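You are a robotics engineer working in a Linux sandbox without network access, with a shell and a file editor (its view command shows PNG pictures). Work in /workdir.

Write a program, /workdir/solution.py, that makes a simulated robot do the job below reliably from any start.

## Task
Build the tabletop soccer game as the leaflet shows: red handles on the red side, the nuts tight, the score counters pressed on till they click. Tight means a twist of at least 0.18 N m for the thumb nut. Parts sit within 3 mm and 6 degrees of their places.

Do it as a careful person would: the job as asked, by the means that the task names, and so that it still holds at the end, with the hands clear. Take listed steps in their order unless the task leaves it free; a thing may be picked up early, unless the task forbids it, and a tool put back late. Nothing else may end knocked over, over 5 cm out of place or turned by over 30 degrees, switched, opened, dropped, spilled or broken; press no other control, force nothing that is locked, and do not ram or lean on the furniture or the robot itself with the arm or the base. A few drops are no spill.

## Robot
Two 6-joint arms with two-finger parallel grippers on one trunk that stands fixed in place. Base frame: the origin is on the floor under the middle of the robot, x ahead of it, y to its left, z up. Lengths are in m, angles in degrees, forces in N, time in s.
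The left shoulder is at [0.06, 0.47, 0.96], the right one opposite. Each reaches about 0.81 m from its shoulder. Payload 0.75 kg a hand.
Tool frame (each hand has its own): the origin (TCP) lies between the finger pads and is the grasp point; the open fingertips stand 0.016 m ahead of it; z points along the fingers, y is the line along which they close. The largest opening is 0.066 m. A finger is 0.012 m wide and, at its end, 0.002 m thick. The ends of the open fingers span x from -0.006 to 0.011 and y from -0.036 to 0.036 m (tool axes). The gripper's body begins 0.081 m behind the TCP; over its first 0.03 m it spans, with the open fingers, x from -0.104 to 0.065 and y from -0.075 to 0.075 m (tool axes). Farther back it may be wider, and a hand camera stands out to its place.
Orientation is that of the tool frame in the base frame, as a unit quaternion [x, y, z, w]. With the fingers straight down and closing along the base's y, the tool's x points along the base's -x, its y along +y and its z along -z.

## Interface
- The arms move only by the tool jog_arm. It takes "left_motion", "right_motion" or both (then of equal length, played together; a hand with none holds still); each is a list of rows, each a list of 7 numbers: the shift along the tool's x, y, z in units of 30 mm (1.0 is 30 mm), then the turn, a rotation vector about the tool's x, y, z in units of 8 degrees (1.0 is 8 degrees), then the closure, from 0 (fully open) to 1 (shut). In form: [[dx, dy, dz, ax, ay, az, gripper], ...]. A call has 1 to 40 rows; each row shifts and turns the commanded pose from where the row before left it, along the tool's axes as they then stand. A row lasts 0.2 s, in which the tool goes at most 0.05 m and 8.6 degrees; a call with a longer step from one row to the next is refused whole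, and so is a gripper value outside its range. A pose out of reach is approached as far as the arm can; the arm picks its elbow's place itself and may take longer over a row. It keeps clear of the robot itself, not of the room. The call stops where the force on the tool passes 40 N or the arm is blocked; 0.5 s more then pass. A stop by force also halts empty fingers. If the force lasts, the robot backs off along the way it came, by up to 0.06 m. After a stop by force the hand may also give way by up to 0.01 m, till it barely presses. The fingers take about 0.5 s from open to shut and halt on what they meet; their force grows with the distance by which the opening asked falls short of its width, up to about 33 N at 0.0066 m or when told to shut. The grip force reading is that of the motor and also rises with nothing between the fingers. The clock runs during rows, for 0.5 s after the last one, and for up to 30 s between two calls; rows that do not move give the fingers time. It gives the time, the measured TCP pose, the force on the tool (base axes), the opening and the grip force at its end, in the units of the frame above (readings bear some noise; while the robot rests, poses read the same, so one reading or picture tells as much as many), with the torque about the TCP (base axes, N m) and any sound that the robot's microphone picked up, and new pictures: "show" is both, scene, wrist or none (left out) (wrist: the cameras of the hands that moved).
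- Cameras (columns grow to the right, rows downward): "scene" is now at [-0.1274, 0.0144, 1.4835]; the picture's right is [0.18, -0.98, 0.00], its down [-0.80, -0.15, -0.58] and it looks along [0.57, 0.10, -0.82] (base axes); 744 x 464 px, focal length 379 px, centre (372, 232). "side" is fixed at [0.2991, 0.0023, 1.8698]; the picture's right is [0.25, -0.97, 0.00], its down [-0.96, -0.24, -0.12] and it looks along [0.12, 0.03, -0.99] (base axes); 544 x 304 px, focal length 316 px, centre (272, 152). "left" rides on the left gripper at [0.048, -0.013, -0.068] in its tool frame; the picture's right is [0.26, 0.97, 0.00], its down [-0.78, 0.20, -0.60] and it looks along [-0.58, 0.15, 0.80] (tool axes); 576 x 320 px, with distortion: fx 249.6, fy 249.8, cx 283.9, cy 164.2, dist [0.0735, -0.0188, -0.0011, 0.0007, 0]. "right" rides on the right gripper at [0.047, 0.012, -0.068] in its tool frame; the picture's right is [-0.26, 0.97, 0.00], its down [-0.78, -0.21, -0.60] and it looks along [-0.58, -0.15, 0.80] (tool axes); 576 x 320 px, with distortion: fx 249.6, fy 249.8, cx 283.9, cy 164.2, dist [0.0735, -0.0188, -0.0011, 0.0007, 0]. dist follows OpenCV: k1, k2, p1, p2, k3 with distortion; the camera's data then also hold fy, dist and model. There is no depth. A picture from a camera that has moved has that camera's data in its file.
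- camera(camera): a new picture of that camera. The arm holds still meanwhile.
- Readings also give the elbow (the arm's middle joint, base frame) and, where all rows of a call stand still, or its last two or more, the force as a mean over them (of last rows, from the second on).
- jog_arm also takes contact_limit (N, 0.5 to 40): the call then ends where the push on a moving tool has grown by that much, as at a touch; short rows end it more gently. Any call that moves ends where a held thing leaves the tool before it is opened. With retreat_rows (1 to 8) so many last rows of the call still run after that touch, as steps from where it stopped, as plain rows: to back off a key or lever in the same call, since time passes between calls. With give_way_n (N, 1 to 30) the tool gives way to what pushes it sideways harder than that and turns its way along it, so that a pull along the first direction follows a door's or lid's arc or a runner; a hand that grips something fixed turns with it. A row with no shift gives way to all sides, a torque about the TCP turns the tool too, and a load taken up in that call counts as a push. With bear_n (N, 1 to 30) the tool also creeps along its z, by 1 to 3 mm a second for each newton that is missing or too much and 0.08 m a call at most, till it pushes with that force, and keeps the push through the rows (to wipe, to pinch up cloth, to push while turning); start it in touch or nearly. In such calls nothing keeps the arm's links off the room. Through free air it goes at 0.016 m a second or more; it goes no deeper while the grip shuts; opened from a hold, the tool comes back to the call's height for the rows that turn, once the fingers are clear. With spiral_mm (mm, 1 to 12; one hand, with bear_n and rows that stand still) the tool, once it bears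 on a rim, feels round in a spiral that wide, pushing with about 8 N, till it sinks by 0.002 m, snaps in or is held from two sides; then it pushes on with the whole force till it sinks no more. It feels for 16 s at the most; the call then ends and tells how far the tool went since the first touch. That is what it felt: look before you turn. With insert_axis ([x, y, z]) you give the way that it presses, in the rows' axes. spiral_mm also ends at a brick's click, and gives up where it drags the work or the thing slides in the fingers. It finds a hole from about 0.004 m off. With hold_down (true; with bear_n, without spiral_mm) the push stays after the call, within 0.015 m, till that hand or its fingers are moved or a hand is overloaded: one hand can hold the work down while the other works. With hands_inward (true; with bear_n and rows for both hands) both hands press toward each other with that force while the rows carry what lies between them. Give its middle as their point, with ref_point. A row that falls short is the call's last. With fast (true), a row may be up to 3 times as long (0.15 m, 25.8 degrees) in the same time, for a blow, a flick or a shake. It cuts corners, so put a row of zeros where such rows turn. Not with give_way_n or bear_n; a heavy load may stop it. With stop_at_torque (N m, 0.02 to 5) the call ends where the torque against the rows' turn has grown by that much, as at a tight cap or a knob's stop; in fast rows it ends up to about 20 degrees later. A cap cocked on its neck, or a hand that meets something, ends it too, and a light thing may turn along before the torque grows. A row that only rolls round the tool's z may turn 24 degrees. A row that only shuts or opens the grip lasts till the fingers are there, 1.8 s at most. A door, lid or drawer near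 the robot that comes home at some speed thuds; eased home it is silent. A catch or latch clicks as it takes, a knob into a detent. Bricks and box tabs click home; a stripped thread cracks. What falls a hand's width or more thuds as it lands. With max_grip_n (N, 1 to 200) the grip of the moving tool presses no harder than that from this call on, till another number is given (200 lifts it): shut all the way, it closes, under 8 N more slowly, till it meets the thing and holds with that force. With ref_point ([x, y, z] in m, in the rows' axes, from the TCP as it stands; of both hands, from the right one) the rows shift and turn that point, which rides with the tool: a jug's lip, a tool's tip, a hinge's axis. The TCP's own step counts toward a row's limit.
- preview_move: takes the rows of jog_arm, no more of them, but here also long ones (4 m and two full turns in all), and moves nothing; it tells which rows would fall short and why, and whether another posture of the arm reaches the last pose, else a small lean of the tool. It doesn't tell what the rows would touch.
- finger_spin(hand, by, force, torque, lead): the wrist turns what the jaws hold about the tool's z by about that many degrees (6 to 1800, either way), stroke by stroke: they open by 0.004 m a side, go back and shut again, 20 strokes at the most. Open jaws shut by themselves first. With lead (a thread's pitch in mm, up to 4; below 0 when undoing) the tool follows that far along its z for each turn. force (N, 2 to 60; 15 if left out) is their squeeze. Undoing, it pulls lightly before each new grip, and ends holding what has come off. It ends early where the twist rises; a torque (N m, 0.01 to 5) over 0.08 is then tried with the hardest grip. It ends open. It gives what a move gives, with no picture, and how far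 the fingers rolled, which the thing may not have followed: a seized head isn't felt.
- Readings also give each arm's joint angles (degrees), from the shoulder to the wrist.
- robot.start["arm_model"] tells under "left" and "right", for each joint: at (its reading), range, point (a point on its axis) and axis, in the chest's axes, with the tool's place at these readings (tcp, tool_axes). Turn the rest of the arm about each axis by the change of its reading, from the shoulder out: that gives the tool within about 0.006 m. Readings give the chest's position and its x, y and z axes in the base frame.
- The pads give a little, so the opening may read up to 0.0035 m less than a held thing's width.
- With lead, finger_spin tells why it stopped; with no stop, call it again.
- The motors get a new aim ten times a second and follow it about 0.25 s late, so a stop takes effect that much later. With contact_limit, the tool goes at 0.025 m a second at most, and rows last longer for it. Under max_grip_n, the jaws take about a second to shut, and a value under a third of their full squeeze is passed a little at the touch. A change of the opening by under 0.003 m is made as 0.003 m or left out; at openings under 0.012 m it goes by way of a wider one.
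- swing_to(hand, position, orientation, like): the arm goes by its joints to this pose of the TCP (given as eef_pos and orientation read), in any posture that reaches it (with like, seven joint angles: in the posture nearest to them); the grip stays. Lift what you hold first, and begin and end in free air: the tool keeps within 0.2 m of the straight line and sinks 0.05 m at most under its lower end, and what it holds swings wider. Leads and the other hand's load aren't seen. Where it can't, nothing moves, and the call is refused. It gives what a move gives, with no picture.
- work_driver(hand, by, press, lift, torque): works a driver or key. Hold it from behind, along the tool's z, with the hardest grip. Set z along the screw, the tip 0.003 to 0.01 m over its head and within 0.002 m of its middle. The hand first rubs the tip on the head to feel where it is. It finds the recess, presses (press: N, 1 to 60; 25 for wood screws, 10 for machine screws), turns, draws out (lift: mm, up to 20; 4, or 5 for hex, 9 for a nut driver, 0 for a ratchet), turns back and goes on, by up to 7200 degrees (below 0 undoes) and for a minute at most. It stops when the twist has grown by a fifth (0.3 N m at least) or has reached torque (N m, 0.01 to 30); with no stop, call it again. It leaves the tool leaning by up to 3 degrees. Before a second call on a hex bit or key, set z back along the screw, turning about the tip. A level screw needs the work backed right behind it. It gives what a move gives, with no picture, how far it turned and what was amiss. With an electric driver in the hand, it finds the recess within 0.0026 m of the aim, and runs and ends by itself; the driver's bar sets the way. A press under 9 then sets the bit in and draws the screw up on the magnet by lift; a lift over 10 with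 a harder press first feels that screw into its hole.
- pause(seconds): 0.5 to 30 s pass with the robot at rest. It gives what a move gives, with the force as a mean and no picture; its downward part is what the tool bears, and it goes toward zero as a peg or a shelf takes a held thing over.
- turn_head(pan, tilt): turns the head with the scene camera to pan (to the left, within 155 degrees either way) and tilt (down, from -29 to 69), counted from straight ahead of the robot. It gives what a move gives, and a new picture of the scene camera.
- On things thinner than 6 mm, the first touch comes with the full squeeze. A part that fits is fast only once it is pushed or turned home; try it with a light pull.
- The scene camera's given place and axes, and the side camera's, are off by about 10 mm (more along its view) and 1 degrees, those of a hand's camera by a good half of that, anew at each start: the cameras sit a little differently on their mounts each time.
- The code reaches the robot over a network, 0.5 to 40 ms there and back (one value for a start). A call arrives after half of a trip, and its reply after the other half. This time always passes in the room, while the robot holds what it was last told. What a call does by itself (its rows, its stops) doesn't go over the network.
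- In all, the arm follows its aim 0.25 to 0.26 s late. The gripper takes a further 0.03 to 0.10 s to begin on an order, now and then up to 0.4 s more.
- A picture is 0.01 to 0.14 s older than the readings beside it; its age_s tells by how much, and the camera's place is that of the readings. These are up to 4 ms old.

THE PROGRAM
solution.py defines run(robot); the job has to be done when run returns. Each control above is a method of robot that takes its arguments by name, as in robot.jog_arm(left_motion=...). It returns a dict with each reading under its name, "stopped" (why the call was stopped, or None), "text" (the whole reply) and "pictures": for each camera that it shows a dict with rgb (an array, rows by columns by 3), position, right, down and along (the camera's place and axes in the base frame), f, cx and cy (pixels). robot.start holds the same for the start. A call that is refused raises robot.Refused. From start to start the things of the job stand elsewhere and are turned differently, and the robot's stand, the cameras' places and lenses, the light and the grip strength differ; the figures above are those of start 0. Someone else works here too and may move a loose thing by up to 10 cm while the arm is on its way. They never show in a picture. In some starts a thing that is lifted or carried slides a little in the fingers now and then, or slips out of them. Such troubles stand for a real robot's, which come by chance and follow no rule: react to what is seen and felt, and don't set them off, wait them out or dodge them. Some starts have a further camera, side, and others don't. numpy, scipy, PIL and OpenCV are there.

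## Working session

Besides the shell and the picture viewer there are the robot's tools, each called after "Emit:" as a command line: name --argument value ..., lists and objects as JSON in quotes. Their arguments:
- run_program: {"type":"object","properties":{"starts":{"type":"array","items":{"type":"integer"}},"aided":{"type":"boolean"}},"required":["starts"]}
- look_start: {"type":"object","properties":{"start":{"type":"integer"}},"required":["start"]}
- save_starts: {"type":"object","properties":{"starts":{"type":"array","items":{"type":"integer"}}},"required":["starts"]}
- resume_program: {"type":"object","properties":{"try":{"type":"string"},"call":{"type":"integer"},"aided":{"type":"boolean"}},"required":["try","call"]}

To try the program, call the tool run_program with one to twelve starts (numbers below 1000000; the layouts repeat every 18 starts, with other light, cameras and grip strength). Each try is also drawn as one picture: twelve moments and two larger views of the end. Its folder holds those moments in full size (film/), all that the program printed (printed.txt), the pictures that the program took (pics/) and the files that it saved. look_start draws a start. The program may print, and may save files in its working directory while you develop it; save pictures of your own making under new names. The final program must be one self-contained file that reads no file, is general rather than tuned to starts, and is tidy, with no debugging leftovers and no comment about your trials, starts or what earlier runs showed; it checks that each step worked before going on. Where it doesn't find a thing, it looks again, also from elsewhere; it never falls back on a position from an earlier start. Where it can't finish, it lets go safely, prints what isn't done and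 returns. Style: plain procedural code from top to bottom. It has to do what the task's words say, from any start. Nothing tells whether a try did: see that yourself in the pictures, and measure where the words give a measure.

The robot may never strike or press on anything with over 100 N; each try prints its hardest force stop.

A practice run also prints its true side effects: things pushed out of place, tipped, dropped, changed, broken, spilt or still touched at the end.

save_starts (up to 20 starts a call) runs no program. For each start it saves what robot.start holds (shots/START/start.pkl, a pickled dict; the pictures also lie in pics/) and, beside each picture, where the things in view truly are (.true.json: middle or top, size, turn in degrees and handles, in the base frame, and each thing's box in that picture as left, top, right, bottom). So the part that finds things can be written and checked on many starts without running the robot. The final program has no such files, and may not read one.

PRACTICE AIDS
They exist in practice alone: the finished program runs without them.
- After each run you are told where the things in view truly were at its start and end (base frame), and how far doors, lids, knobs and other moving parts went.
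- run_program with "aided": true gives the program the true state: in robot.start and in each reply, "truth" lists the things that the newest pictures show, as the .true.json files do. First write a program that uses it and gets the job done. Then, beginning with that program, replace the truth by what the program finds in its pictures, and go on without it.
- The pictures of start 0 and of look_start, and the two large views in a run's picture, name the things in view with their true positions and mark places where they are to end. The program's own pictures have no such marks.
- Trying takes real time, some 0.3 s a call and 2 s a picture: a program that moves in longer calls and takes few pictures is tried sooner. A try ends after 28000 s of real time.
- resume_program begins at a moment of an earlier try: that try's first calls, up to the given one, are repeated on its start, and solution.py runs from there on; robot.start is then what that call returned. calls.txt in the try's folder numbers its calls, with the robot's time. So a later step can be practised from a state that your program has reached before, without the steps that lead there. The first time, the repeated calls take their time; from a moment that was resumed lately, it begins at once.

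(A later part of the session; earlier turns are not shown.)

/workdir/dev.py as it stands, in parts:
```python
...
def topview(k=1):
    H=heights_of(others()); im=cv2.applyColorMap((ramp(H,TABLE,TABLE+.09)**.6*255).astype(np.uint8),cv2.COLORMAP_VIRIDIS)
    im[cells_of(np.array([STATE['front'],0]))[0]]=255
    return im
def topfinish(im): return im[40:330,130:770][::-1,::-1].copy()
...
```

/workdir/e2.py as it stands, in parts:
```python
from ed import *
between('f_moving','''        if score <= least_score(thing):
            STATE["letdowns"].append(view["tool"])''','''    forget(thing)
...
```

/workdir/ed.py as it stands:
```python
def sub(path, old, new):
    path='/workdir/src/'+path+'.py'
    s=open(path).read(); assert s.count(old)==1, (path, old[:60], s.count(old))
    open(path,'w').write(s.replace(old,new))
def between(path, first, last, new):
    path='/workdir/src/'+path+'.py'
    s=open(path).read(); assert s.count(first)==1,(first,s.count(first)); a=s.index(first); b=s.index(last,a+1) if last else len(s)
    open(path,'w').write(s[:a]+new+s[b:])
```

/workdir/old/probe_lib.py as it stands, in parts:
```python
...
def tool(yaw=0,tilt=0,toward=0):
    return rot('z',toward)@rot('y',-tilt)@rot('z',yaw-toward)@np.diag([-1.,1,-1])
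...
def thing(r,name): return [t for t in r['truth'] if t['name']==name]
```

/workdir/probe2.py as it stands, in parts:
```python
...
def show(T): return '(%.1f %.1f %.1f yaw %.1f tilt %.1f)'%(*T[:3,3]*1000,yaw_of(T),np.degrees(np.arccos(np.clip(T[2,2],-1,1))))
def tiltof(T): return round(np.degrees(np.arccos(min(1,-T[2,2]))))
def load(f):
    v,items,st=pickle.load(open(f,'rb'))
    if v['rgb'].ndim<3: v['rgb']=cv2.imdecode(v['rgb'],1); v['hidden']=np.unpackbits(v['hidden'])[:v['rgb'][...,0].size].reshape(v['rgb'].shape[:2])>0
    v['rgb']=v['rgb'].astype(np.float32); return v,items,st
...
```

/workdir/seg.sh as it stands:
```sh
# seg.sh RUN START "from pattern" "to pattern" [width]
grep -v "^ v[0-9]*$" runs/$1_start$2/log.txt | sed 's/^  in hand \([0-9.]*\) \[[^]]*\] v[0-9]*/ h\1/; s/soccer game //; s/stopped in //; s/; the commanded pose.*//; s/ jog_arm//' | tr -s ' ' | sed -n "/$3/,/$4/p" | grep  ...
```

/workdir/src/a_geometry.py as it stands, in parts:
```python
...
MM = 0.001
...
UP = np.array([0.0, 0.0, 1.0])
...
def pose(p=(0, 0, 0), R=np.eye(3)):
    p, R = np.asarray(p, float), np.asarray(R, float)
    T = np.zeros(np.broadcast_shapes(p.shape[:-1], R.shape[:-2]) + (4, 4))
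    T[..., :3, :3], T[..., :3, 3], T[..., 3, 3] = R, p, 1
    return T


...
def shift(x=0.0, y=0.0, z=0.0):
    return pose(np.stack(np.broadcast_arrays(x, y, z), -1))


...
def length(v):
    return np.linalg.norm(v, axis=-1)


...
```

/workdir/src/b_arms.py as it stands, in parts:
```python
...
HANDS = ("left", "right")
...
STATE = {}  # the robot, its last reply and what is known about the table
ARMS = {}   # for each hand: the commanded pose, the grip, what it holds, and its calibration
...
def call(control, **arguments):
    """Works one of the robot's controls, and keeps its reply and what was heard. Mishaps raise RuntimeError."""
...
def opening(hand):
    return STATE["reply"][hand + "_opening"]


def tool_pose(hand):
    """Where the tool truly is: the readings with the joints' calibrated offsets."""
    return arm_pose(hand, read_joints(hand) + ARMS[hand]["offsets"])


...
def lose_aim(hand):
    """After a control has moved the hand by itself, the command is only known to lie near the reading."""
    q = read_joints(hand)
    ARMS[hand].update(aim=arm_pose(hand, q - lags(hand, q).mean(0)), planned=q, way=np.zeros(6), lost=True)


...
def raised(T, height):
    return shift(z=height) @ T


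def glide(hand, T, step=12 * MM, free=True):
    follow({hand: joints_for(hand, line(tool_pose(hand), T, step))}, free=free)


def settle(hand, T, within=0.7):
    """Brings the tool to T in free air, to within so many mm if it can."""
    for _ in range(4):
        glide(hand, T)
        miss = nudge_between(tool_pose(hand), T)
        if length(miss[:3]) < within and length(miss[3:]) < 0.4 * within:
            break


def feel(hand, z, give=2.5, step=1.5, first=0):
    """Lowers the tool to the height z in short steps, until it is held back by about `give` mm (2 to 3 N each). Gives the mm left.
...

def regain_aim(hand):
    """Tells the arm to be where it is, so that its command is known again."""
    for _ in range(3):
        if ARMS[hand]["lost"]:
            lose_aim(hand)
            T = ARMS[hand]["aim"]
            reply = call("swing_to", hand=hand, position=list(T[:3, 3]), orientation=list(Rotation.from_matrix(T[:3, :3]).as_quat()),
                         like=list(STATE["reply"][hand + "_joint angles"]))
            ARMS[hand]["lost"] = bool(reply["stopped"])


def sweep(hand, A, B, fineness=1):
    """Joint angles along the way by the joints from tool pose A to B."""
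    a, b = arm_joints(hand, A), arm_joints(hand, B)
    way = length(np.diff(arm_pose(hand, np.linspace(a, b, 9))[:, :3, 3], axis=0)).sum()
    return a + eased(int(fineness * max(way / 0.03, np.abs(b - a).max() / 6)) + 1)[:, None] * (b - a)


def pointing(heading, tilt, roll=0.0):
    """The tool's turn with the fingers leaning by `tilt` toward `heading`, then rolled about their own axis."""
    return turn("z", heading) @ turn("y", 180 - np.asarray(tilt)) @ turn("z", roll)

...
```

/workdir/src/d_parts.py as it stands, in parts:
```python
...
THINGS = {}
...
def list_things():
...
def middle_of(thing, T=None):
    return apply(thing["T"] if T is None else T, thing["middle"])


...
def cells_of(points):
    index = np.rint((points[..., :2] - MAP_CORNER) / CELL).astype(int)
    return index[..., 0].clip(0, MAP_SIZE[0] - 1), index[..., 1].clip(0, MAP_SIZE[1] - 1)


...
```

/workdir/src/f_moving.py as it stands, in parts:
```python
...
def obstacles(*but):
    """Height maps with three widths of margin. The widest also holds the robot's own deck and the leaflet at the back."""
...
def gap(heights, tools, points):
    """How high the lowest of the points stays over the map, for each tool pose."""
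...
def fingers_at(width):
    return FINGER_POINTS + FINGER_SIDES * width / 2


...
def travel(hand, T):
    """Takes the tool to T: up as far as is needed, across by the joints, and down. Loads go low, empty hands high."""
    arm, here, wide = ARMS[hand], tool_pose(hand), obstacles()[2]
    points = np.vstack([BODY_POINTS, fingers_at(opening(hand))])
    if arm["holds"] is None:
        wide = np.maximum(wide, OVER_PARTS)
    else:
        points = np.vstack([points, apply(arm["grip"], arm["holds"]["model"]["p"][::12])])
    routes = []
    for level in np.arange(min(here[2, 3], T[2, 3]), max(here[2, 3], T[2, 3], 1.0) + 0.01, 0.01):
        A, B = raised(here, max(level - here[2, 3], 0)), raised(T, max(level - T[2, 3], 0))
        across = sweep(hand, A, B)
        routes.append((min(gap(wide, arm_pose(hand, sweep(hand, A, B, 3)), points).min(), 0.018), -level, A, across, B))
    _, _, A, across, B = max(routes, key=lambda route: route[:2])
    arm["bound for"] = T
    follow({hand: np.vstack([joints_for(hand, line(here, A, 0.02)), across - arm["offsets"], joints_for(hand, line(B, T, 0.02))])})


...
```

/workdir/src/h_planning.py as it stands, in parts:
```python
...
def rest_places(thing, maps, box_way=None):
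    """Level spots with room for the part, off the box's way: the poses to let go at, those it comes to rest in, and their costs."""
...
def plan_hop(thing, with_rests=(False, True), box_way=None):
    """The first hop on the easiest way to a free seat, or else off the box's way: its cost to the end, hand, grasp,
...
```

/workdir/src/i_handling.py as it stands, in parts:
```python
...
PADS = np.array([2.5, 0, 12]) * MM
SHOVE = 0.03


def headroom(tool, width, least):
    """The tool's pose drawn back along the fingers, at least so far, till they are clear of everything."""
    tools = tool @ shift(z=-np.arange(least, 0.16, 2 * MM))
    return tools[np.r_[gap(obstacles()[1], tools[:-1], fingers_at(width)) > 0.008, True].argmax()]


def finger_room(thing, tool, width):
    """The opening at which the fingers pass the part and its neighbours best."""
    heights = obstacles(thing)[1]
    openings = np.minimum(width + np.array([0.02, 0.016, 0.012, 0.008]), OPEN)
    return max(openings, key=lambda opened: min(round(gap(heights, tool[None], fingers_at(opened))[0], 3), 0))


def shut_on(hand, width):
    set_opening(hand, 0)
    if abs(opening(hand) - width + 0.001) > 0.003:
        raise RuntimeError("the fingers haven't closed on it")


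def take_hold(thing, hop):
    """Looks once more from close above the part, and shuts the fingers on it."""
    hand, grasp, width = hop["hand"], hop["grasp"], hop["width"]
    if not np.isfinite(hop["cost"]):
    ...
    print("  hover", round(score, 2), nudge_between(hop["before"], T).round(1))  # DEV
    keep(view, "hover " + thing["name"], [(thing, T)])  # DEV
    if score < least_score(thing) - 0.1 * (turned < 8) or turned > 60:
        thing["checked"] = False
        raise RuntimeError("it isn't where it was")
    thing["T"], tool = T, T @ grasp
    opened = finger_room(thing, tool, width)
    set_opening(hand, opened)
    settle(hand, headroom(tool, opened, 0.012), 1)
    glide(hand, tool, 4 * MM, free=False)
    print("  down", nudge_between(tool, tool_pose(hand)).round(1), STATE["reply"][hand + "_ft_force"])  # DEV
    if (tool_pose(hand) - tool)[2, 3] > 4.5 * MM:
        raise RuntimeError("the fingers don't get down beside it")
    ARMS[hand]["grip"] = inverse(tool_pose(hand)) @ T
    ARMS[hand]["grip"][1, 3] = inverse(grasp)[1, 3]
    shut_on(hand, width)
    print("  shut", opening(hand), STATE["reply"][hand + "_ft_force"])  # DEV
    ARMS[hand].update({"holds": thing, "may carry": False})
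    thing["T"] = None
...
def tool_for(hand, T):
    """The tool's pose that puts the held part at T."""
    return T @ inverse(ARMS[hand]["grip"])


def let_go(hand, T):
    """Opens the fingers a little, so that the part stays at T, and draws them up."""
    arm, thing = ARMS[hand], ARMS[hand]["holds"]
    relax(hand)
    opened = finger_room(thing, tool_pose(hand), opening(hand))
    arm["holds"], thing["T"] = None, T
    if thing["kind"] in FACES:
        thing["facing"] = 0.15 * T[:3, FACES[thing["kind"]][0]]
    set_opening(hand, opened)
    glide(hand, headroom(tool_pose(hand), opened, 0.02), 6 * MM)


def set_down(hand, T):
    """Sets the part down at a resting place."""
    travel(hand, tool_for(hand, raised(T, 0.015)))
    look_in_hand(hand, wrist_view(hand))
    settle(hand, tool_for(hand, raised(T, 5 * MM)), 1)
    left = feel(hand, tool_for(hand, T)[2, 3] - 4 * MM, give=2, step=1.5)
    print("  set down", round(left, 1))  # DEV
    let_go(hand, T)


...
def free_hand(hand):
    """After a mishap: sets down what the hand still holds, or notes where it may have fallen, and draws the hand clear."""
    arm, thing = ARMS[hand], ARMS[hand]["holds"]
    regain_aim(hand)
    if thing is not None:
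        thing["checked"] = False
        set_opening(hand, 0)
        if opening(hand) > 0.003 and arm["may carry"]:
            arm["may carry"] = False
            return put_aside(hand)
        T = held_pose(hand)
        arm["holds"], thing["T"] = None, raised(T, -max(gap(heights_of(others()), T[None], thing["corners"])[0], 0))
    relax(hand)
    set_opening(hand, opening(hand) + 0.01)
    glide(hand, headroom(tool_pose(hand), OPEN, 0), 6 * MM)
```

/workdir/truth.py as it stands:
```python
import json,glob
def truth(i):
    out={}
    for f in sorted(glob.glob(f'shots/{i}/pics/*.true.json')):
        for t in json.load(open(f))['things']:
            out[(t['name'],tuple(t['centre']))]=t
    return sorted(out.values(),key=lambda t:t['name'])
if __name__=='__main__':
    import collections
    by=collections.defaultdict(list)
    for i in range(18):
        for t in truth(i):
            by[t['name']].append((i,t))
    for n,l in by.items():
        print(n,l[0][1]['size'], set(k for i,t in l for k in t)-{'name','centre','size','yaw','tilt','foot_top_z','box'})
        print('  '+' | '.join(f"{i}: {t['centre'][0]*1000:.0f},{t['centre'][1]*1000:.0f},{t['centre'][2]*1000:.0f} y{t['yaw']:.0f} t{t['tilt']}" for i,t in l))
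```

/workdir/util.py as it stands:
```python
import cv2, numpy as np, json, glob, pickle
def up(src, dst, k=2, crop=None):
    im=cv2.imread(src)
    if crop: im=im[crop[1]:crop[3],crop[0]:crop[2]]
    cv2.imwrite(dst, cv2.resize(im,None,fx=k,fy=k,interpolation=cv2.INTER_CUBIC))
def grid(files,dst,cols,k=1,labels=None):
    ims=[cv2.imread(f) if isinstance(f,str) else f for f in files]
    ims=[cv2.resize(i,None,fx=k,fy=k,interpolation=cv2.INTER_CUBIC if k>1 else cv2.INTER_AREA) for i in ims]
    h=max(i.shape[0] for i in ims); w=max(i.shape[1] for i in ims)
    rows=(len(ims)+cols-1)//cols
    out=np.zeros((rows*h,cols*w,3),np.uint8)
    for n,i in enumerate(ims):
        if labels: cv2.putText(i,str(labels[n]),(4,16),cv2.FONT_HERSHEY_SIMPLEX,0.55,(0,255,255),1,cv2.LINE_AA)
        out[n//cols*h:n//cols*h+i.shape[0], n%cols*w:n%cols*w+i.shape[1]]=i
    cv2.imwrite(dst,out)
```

```bash
cd /workdir && cat > e1.py <<'E'
from ed import *
sub('b_arms','''planned=q, way=np.zeros(6), lost=True)''','''planned=q, way=np.zeros(6))''')
between('b_arms','def regain_aim(hand):','def sweep(','''def regain_aim(hand):
    """Tells the arm to be where it is, so that its command is known again: a stop loses it, and long reaches make it drift."""
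    for _ in range(3):
        kept = ARMS[hand]["aim"]
        lose_aim(hand)
        T = ARMS[hand]["aim"]
        try:
            reply = call("swing_to", hand=hand, position=list(T[:3, 3]), orientation=list(Rotation.from_matrix(T[:3, :3]).as_quat()),
                         like=list(STATE["reply"][hand + "_joint angles"]))
        except RuntimeError as trouble:  # DEV
            print("   regain", trouble)  # DEV
            ARMS[hand]["aim"] = kept  # DEV
            return  # DEV
        except RuntimeError:
            ARMS[hand]["aim"] = kept
            return
        if not reply["stopped"]:
            return


''')
sub('b_arms','''    """Brings the tool to T in free air, to within so many mm if it can."""
''','''    """Brings the tool to T in free air, to within so many mm if it can."""
    regain_aim(hand)
''')
sub('b_arms','''        if length(miss[:3]) < within and length(miss[3:]) < 0.4 * within:
            break
''','''        if length(miss[:3]) < within and length(miss[3:]) < 0.4 * within:
            break
    print("    settle", _, "%.1f %.2f" % (length(miss[:3]), length(miss[3:])))  # DEV
''')
sub('f_moving','''    arm, here, wide = ARMS[hand], tool_pose(hand), obstacles()[2]
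''','''    regain_aim(hand)
    arm, here, wide = ARMS[hand], tool_pose(hand), obstacles()[2]
''')
between('i_handling','SHOVE = 0.03','def finger_room','''SHOVE = 0.03
SNUG = 0.055  # a part this wide leaves the open fingers little play


def headroom(tool, width, least, snug=False):
    """The tool's pose drawn back along the fingers, at least so far, till they are clear of everything.
    Round a snug part they go straight up instead, since the arm strays least that way."""
    tools = pose(np.arange(least, 0.16, 2 * MM)[:, None] * (UP if snug else -tool[:3, 2])) @ tool
    return tools[np.r_[gap(obstacles()[1], tools[:-1], fingers_at(width)) > 0.008, True].argmax()]


def lower(hand, above, tool, past=0.0):
    """Feels straight down to the tool's pose, or so far past it. If the arm strays or stops short, it aims off and tries again."""
    stray = np.zeros(3)
    for _ in range(3):
        settle(hand, pose(-stray) @ above, 1)
        feel(hand, tool[2, 3] - past, give=2, step=2)
        miss = (tool_pose(hand) - tool)[:3, 3]
        print("  lower", (miss / MM).round(1))  # DEV
        if length(miss[:2]) < 2.5 * MM and miss[2] < 4.5 * MM:
            break
        stray[:2] += 0.7 * miss[:2]


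''')
sub('i_handling','''    settle(hand, headroom(tool, opened, 0.012), 1)
    glide(hand, tool, 4 * MM, free=False)
    print("  down"''','''    if width > SNUG:
        lower(hand, headroom(tool, opened, 0.012, snug=True), tool)
    else:
        settle(hand, headroom(tool, opened, 0.012), 1)
        glide(hand, tool, 4 * MM, free=False)
    print("  down"''')
sub('i_handling','''    opened = finger_room(thing, tool_pose(hand), opening(hand))
    arm["holds"], thing["T"] = None, T
''','''    width = opening(hand)
    opened = finger_room(thing, tool_pose(hand), width)
    arm["holds"], thing["T"] = None, T
''')
sub('i_handling','headroom(tool_pose(hand), opened, 0.02), 6 * MM)','headroom(tool_pose(hand), opened, 0.02, snug=width > SNUG), 6 * MM)')
sub('i_handling','''    settle(hand, tool_for(hand, raised(T, 5 * MM)), 1)
    left = feel(hand, tool_for(hand, T)[2, 3] - 4 * MM, give=2, step=1.5)
    print("  set down", round(left, 1))  # DEV
''','''    lower(hand, tool_for(hand, raised(T, 5 * MM)), tool_for(hand, T), past=4 * MM)
    print("  set down")  # DEV
''')
E
python e1.py; grep -n '"lost"' src/*.py; grep -B1 "set down" runs/042_start*/log.txt | grep -o "drift.*" | tr -d '[]' | awk '{d=sqrt($2*$2+$3*$3); printf "%.1f ", d}'; echo; grep -h "set down" runs/042_start*/log.txt | awk '{printf "%s ",$3}'; echo; sh seg.sh 042 37 "checkpoint blue_goal" "checkpoint red_goal" 170 | head -60
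```

```text
0.1 2.0 0.8 0.3 0.9 1.1 1.3 0.8 0.9 1.0 0.4 1.6 0.6 1.9 2.0 0.4 0.3 0.7 0.3 0.6 1.0 0.7 2.1 1.1 0.6 1.1 1.6 0.5 1.1 0.1 0.9 0.7 0.5 2.5 1.4 0.2 0.7 0.8 1.3 1.1 0.3 0.3 3.1 1.9 1.7 1.4 1.1 0.5 0.8 0.6 0.3 0.5 1.3 4.9 2.5 4.6 2.3 1.8 1.8 0.6 1.1 1.6 0.6 1.3 0.5 0.4 0.3 1.9 1.3 0.9 1.5 1.0 0.4 1.2 1.9 2.5 2.2 1.6 0.9 0.5 0.5 1.8 1.6 1.0 1.4 
7.9 3.8 4.2 2.6 0.8 2.3 2.2 4.4 4.1 4.0 8.5 5.3 5.4 5.0 4.8 3.7 5.0 4.6 7.2 4.5 4.5 5.1 4.0 4.4 5.0 4.8 5.0 5.4 5.5 3.4 4.4 3.4 4.3 5.3 3.9 2.5 4.5 4.8 4.1 5.2 4.7 4.6 6.8 5.0 3.9 3.9 4.9 4.6 4.3 4.5 4.2 4.4 4.3 3.7 4.5 5.2 4.7 4.6 4.9 5.3 4.4 3.5 5.3 4.6 3.3 3.3 3.4 5.1 4.2 4.1 3.8 3.8 3.7 4.3 5.0 4.9 3.1 4.6 5.5 5.4 4.8 5.5 5.6 4.6 5.0 
== checkpoint blue_goal call 206 clock 536.0 cpu 125
look red goal 1.58 (540.8 -281.9 788.9 yaw -98.8 tilt 87.3)
seating red goal: across 532.6 above -54.1
plan red goal left inf 0.0 92 50 w38 (383.4 134.9 750.0 yaw 89.5 tilt 0.0) True
red goal: no grasp reaches it
look red goal 1.62 (540.9 -281.8 788.3 yaw -98.6 tilt 87.0)
 seen box 1.52 (383.8 8.6 740.2 yaw -90.4 tilt 0.2) [ 2. -1. 0.]
look box 1.52 (383.8 8.6 740.2 yaw -90.4 tilt 0.2)
seating red goal: across 531.5 above -53.1
plan red goal left inf 0.1 92 50 w38 (384.8 133.6 750.0 yaw 89.6 tilt 0.0) True
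red goal: no grasp reaches it
look red goal 1.63 (541.1 -281.3 788.0 yaw -98.1 tilt 87.0)
 seen box 1.49 (383.6 9.0 739.9 yaw -90.5 tilt 0.2) [-0. 1. -0.]
look box 1.49 (383.6 9.0 739.9 yaw -90.5 tilt 0.2)
seating red goal: across 531.5 above -53.1
plan red goal right 22.7 0.0 37 50 w9 (409.7 -91.2 750.2 yaw 89.5 tilt 0.0) False
 hover 1.43 [-0.9 -0.8 -0.2 -0.2 -1.2 0.1]
 down [-1.2 -0.5 -1.5 -0.2 0.1 -0.1] [-8.8, -2.6, -0.8]
 shut 0.0081 [4.9, 1.1, 0.8]
 TRUE 248 red score counter [ 0.53 -0.26 0.77] 120.0 75 moved 14
 TRUE 249 red score counter [ 0.53 -0.27 0.76] 101.0 90 moved 9
 h1.28 [253] ['row 6 (right hand): the force on the tool passed its limit at 40 N (the readings are from after the']
red goal: the arm was stopped: row 6 (right hand): the force on the tool passed its limit at 40 N (the readings are from after the stop)
 feel 2.9/15 5.7/19 drift [0.6 2.8]
 TRUE 262 red goal [ 0.4 -0.03 0.77] -66.0 90 moved 312
 way round red goal 1.15 1.15 False
look red goal 1.15 (420.0 -74.5 796.2 yaw 91.3 tilt 5.9)
 seen box 1.58 (384.5 9.1 740.0 yaw -90.2 tilt 0.5) [ 1. -0. 0.]
 seen red goal 1.61 (402.1 -67.4 788.7 yaw -18.2 tilt 90.0) [ -7. 26. -63.]
look red goal 1.61 (402.1 -67.4 788.7 yaw -18.2 tilt 90.0)
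 seen red goal 1.59 (401.5 -67.6 787.8 yaw 4.5 tilt 89.8) [-0. -0. -1.]
look red goal 1.59 (401.5 -67.6 787.8 yaw 4.5 tilt 89.8)
seating red goal: across 179.9 above -57.8
plan red goal left 9.7 0.0 50 40 w9 (357.2 -53.4 750.2 yaw -90.1 tilt 0.0) False
 hover 1.31 [-0.2 0.3 0.4 -0.4 0.4 0. ]
 down [-1.2 1.1 -3. 0.4 0.2 0.1] [-3.0, 3.3, -0.4]
 shut 0.0081 [-2.0, 1.3, -0.1]
 h1.42 feel 0.6/3 0.3/3 1.8/4 3.2/4 4.5/6 drift [ 0.4 -1.6]
 set down 5.3
 TRUE 295 red goal [ 0.35 -0.07 0.79] 91.0 0 moved 68
look red goal 1.29 (357.3 -54.1 752.0 yaw -89.5 tilt 0.5)
 seen box 1.65 (384.8 9.0 739.7 yaw -90.0 tilt 0.1) [ 0. 1. -0.]
seating red goal: across 260.0 above 2.5
plan red goal left 0.8 0.0 30 30 w38 (384.8 134.0 750.0 yaw 90.0 tilt 0.0) True
 hover 1.65 [-0.7 -1.3 -1.7 -0.4 -0.1 0.3]
 down [-0.2 -0.3 -0.9 0.3 0.1 0.2] [-0.6, 3.3, -1.0]
 shut 0.037 [-1.9, 5.1, -0.2]
 h1.4 box 1.78 [ 0.6 0.2 -0.7 -0. -0. -0.1]
 h1.41 box 1.72 [-0. 0.2 -0.4 -0. -0. -0.1]
 feel 1.7/3 2.0/2 1.1/1 0.5/3 drift [0.2 1. ]
 h1.43 box 1.69 [-0.4 0. 0.2 0. 0. 0. ]
 try [-0. -0.] landed [-1.3 0.8 -6. ] bias [0. 0. 0.] [ 0.1 -0.4 -0.2]
 feel 2.3/3 1.4/3 1.5/3 1.6/3 1.4/3 1.5/4 2.0/6 4.9/9 drift [-0.2 -0.8]
 home 0.0 [ 0.9 0.5 -0.1 0.1 -0.6 -0.4]
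 TRUE 343 red goal [0.38 0.16 0.79] -90.0 0 moved 188
look red goal 1.65 (386.2 134.3 749.2 yaw 90.0 tilt 0.8)
 seen box 1.58 (385.9 8.7 739.6 yaw -90.1 tilt 0.1) [ 1. -1. 1.]
seating red goal: across 0.5 above -0.8
== checkpoint red_goal call 347 clock 844.6 cpu 167
```

```bash
cd /workdir && sed -n 40,60p dev.py; ls runs/042_start37 | grep -n "look_red_goal"; cat > t_g37.py <<'E'
from dev import *
d='runs/042_start37/'
A,S,t,n=pickle.load(open(d+'ck_blue_goal.pkl','rb')); list_things(); STATE.clear(); STATE.update(S); STATE['letdowns']=[]
v,items,st=load(sorted(glob.glob(d+'view_*hover_red_goal*'))[0])
for nme in st: THINGS[nme].update(st[nme])
for h in HANDS: ARMS[h]=A[h]
g=THINGS['red goal']; maps=obstacles(g)
for nme,x in THINGS.items(): print(nme, x['T'] is not None and show(x['T']))
P=rest_places(g,maps); print(len(P))
im=topview(2)
for T,_,c in P:
    i,j=cells_of(middle_of(g,T)); up_=abs(T[2,2])>.9
    print(show(T),c)
cv2.imwrite('v/v.png',im)
E
python t_g37.py | head -120
```

```text
def topview(k=1):
    H=heights_of(others()); im=cv2.applyColorMap((ramp(H,TABLE,TABLE+.09)**.6*255).astype(np.uint8),cv2.COLORMAP_VIRIDIS)
    im[cells_of(np.array([STATE['front'],0]))[0]]=255
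    return im
def topfinish(im): return im[40:330,130:770][::-1,::-1].copy()
def toppoly(im,pts,c): i,j=cells_of(pts); cv2.polylines(im,[np.c_[j,i].astype(np.int32)],True,c,1)
26:view_001_look_red_goal.pkl
27:view_002_look_red_goal.pkl
28:view_003_look_red_goal.pkl
50:view_025_look_red_goal.pkl
51:view_026_look_red_goal.pkl
53:view_028_look_red_goal.pkl
57:view_032_look_red_goal.pkl
58:view_033_look_red_goal.pkl
59:view_034_look_red_goal.pkl
62:view_037_look_red_goal.pkl
70:view_045_look_red_goal.pkl
box (383.6 9.0 740.0 yaw -90.5 tilt 0.0)
board (489.5 -304.5 737.9 yaw -90.3 tilt 0.1)
rack (468.5 341.6 739.4 yaw -86.3 tilt 0.2)
red goal (541.1 -281.3 788.0 yaw -98.1 tilt 87.0)
blue goal (382.5 -115.9 750.0 yaw -90.5 tilt 0.0)
red striker rod (489.7 262.3 798.5 yaw -86.3 tilt 0.5)
blue striker rod (400.1 461.7 789.2 yaw 95.8 tilt 16.1)
red keeper rod (486.9 315.4 798.5 yaw -85.7 tilt 10.5)
blue keeper rod (483.8 369.9 797.1 yaw -86.5 tilt 9.6)
rail 1 (492.0 -406.2 758.0 yaw 179.3 tilt 6.0)
rail 2 (452.5 -357.8 755.3 yaw 177.2 tilt 2.8)
red counter (526.7 -265.4 758.6 yaw -94.3 tilt 90.5)
blue counter (322.8 -272.7 755.5 yaw 23.2 tilt 97.7)
nut 1 (387.2 -285.0 745.9 yaw -66.7 tilt 1.7)
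nut 2 (395.7 -203.2 747.4 yaw 127.4 tilt 2.5)
nut 3 (657.2 -122.2 738.1 yaw 7.5 tilt 1.7)
nut 4 (565.1 -202.9 747.1 yaw -7.3 tilt 1.7)
180
(356.5 -9.7 750.1 yaw 89.5 tilt 0.0) 0.0
(340.0 -8.1 750.1 yaw -30.5 tilt 0.0) 0.0
(373.2 18.6 750.1 yaw -150.5 tilt 0.0) 0.0
(340.1 -0.1 750.1 yaw 29.5 tilt 0.0) 0.0
(356.2 -36.7 750.0 yaw 89.5 tilt 0.0) 0.0
(357.1 55.3 750.0 yaw -90.5 tilt 0.0) 0.0
(402.6 8.9 750.1 yaw 179.5 tilt 0.0) 0.0
(340.3 18.9 750.1 yaw -30.5 tilt 0.0) 0.0
(372.7 -35.4 750.2 yaw -150.5 tilt 0.0) 0.0
(340.5 45.9 750.1 yaw -30.5 tilt 0.0) 0.0
(367.0 -8.3 750.1 yaw -30.5 tilt 0.0) 0.0
(364.9 36.2 750.1 yaw -0.5 tilt 0.0) 0.0
(374.0 -7.3 750.1 yaw 59.5 tilt 0.0) 0.0
(383.8 28.0 750.1 yaw -90.5 tilt 0.0) 0.0
(393.3 25.4 750.1 yaw -120.5 tilt 0.0) 0.0
(372.5 -54.4 750.2 yaw 149.5 tilt 0.0) 0.0
(366.9 -27.3 750.1 yaw 29.5 tilt 0.0) 0.0
(356.6 1.3 750.0 yaw -90.5 tilt 0.0) 0.0
(367.1 -0.3 750.1 yaw 29.5 tilt 0.0) 0.0
(367.3 26.7 750.1 yaw 29.5 tilt 0.0) 0.0
(356.3 -25.7 750.0 yaw -90.5 tilt 0.0) 0.0
(410.8 27.8 750.1 yaw -90.5 tilt 0.0) 0.0
(400.0 -0.6 750.1 yaw 149.5 tilt 0.0) 0.0
(373.4 45.6 750.1 yaw -150.5 tilt 0.0) 0.0
(364.4 -17.8 750.1 yaw -0.5 tilt 0.0) 0.0
(373.5 -61.3 750.2 yaw 59.5 tilt 0.0) 0.0
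(392.7 -34.5 750.1 yaw 119.5 tilt 0.0) 0.0
(410.5 -10.2 750.1 yaw 89.5 tilt 0.0) 0.0
(383.3 -26.0 750.0 yaw -90.5 tilt 0.0) 0.0
(373.7 72.6 750.2 yaw -150.5 tilt 0.0) 0.0
(427.0 -0.9 750.1 yaw 149.5 tilt 0.0) 0.0
(426.8 -27.8 750.1 yaw 149.5 tilt 0.0) 0.0
(383.7 17.0 750.0 yaw 89.5 tilt 0.0) 0.0
(392.5 -61.5 750.2 yaw 119.5 tilt 0.0) 0.0
(393.9 -27.5 750.1 yaw 29.5 tilt 0.0) 0.0
(394.0 -8.5 750.1 yaw -30.5 tilt 0.0) 0.0
(374.5 52.6 750.1 yaw -60.5 tilt 0.0) 0.0
(337.6 9.5 750.1 yaw -0.5 tilt 0.0) 0.0
(374.0 -1.4 750.1 yaw -60.5 tilt 0.0) 0.0
(367.8 72.7 750.2 yaw -30.5 tilt 0.0) 0.0
(391.4 -18.0 750.1 yaw -0.5 tilt 0.0) 0.0
(356.8 28.3 750.1 yaw -90.5 tilt 0.0) 0.0
(337.1 -44.5 750.2 yaw -0.5 tilt 0.0) 0.0
(372.8 -27.4 750.1 yaw 149.5 tilt 0.0) 0.0
(410.2 -37.2 750.0 yaw 89.5 tilt 0.0) 0.0
(429.4 -18.4 750.1 yaw 179.5 tilt 0.0) 0.0
(403.1 62.9 750.2 yaw 179.5 tilt 0.0) 0.0
(426.5 -54.8 750.2 yaw 149.5 tilt 0.0) 0.0
(399.8 -27.6 750.1 yaw 149.5 tilt 0.0) 0.0
(337.4 -17.5 750.1 yaw -0.5 tilt 0.0) 0.0
(339.9 -27.1 750.1 yaw 29.5 tilt 0.0) 0.0
(383.2 -37.0 750.0 yaw 89.5 tilt 0.0) 0.0
(394.0 106.4 750.2 yaw -120.5 tilt 0.0) 0.0
(394.6 53.4 750.2 yaw 29.5 tilt 0.0) 0.0
(356.0 -63.7 750.0 yaw 89.5 tilt 0.0) 0.0
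(402.9 35.9 750.1 yaw 179.5 tilt 0.0) 0.0
(373.3 26.6 750.1 yaw 149.5 tilt 0.0) 0.0
(337.9 36.5 750.1 yaw -0.5 tilt 0.0) 0.0
(392.2 -88.5 750.2 yaw 119.5 tilt 0.0) 0.0
(399.5 -54.6 750.2 yaw 149.5 tilt 0.0) 0.0
(384.0 44.0 750.0 yaw 89.5 tilt 0.0) 0.0
(400.4 45.4 750.1 yaw -150.5 tilt 0.0) 0.0
(367.6 53.7 750.2 yaw 29.5 tilt 0.0) 0.0
(375.1 -44.9 750.2 yaw 179.5 tilt 0.0) 0.0
(391.1 -45.0 750.2 yaw -0.5 tilt 0.0) 0.0
(367.5 45.7 750.1 yaw -30.5 tilt 0.0) 0.0
(365.4 90.2 750.2 yaw -0.5 tilt 0.0) 0.0
(375.4 -17.9 750.1 yaw 179.5 tilt 0.0) 0.0
(373.7 80.6 750.2 yaw 149.5 tilt 0.0) 0.0
(400.9 99.4 750.2 yaw -150.5 tilt 0.0) 0.0
(355.7 -90.7 750.2 yaw 89.5 tilt 0.0) 0.0
(376.1 63.1 750.2 yaw 179.5 tilt 0.0) 0.0
(374.3 25.6 750.1 yaw -60.5 tilt 0.0) 0.0
(392.1 63.0 750.2 yaw -0.5 tilt 0.0) 0.0
(394.3 26.4 750.1 yaw 29.5 tilt 0.0) 0.0
(340.3 26.9 750.1 yaw 29.5 tilt 0.0) 0.0
(384.6 109.0 750.2 yaw -90.5 tilt 0.0) 0.0
(372.9 -8.4 750.1 yaw -150.5 tilt 0.0) 0.0
(400.7 80.4 750.2 yaw 149.5 tilt 0.0) 0.0
(339.6 -54.1 750.2 yaw 29.5 tilt 0.0) 0.0
(399.9 -8.6 750.1 yaw -150.5 tilt 0.0) 0.0
(383.1 -53.0 750.2 yaw -90.5 tilt 0.0) 0.0
(411.1 54.8 750.0 yaw -90.5 tilt 0.0) 0.0
(427.2 18.1 750.1 yaw -150.5 tilt 0.0) 0.0
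(356.7 17.3 750.0 yaw 89.5 tilt 0.0) 0.0
(374.5 46.7 750.2 yaw 59.5 tilt 0.0) 0.0
(365.1 63.2 750.2 yaw -0.5 tilt 0.0) 0.0
(394.8 80.4 750.2 yaw 29.5 tilt 0.0) 0.0
(410.7 16.8 750.0 yaw 89.5 tilt 0.0) 0.0
(341.0 99.9 750.2 yaw -30.5 tilt 0.0) 0.0
(390.6 -12.2 790.0 yaw -150.5 tilt 86.0) 0.5
(392.0 1.0 790.0 yaw -90.5 tilt 86.0) 0.5
(358.5 76.4 790.0 yaw -30.5 tilt 86.0) 0.5
(322.7 30.8 790.0 yaw 29.5 tilt 86.0) 0.5
(337.7 17.9 790.0 yaw -0.5 tilt 86.0) 0.5
(417.4 -39.4 790.0 yaw -150.5 tilt 86.0) 0.5
(338.0 44.9 790.0 yaw -0.5 tilt 86.0) 0.5
(338.2 71.9 790.0 yaw -0.5 tilt 86.0) 0.5
(385.3 49.2 790.0 yaw -30.5 tilt 86.0) 0.5
(375.3 -26.3 790.0 yaw 179.5 tilt 86.0) 0.5
(358.0 22.4 790.0 yaw -30.5 tilt 86.0) 0.5
(354.8 -57.9 790.0 yaw 149.5 tilt 86.0) 0.5Exception ignored on flushing sys.stdout:
BrokenPipeError: [Errno 32] Broken pipe
```

```bash
cd /workdir && cat t_plan.py; cat > t_g37.py <<'E'
from dev import *
d='runs/042_start37/'
A,S,t,n=pickle.load(open(d+'ck_blue_goal.pkl','rb')); list_things(); STATE.clear(); STATE.update(S); STATE['letdowns']=[]
v,items,st=load(sorted(glob.glob(d+'view_*hover_red_goal*'))[0])
for nme in st: THINGS[nme].update(st[nme])
for h in HANDS: ARMS[h]=A[h]
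g=THINGS['red goal']; maps=obstacles(g)
P=rest_places(g,maps); print(len(P))
im=topview(2)
for T,_,c in P:
    i,j=cells_of(middle_of(g,T)); up_=abs(T[2,2])>.9
    im[i,j]=(0,0,255) if up_ else (255,255,255)
cv2.imwrite('v/v.png',cv2.resize(topfinish(im),None,fx=1.5,fy=1.5,interpolation=0))
for k in range(4):
    STATE['letdowns']=[shift(9,9,9)]*k
    hop=plan_hop(g); print(hop['hand'],hop['cost'],hop['taking'],tiltof(hop['before']@hop['grasp']),tiltof(hop['after']@hop['grasp']),hop['width'],show(hop['after']))
E
python t_g37.py
```

```text
from dev import *
from truth import truth
import resource
ORDER=[n for s in STEPS for n in s]
def tilt(T): return round(np.degrees(np.arccos(min(1,-T[2,2]))))
def setup(i):
    world(i); STATE['letdowns']=[]
    for h in HANDS: ARMS[h]['offsets']=np.zeros(6)
    TR=truth(i)
    nuts=[np.array(t['centre']) for t in TR if t['name']=='thumb nut' and t['tilt']<5]
    tilted=[np.array(t['centre']) for t in TR if t['name']=='thumb nut' and t['tilt']>=5]
    for k in range(4):
        t=THINGS['nut %d'%(k+1)]
        t['T']=pose(nuts[k]-[0,0,.0075]) if k<len(nuts) else None
    for n in ORDER:
        t=THINGS[n]
        if t['kind'] in('nut','rail') or t['T'] is None: continue
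        c=[np.array(x['centre']) for x in TR if x['name']==n.replace('counter','score counter')]
        if not c: continue
        d=c[0]-middle_of(t)
        if length(d)>.02: t['T']=None; print('  (lost %s)'%n,end='')
        elif t['kind']!='rod': t['T']=pose(d)@t['T']
    for n in ('board','rack'): t=THINGS[n]; t['T']=levelled(t['T'])
    STATE["tolerable"]=99; options=[(cost,way,*box_holds(way)) for cost,way in box_ways(others(THINGS["box"]))]
    if options: place(THINGS['box'],min(options,key=lambda o:o[0]+.3*o[2])[1][-1])
if __name__=='__main__':
  for i in map(int,sys.argv[1:]):
    setup(i); out=[]; t0=time.time()
    print(i,'box',show(THINGS['box']['T']),'studs',stud_distances(THINGS['box']['T']).min(0).round(3))
    for n in ORDER:
        t=THINGS[n]
        if t['T'] is None: continue
        s=''
        for hop in range(4):
            p=plan_hop(t)
            if not np.isfinite(p['cost']): s+=' FAIL %.3f'%min(length((middle_of(t)-shoulder(h))[:2]) for h in HANDS); t['T']=None; break
            s+=' %s%d/%d'%(p['hand'][0].upper(),tilt(p['before']@p['grasp']),tilt(p['after']@p['grasp']))+('(%.1f)'%p['cost'] if hop==0 else '')+('!side' if t['kind']=='goal' and p['width']<.02 else '')
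            t['T']=p['after']
            if p['last'] and t['kind']=='rod' and p['after'][2,2]<.95: s+=' spin%d'%np.degrees(np.arccos(p['after'][2,2])); continue
            if p['last']: t.update(fitted=True,seat=seating(t)[0]); break
            if t['kind']=='rail' and abs(t['T'][2,2])<.9: t['T']=shift(*t['T'][:2,3],t['T'][2,3]-.009)@turn('z',yaw_of(t['T']))
        out.append(''.join(w[0] for w in n.split())+s)
    print('   %.0fs'%(time.time()-t0),' | '.join(out),flush=True)
  print('rss',resource.getrusage(0).ru_maxrss//1024)
180
left inf 0.0489009248066332 92 50 0.038 (384.8 134.0 750.0 yaw 89.5 tilt 0.0)
right 22.653446885031986 0.0489009248066332 37 50 0.009000000000000001 (409.7 -91.2 750.2 yaw 89.5 tilt 0.0)
left inf 0.0489009248066332 92 50 0.038 (384.8 134.0 750.0 yaw 89.5 tilt 0.0)
right 22.653446885031986 0.0489009248066332 37 50 0.009000000000000001 (409.7 -91.2 750.2 yaw 89.5 tilt 0.0)
```

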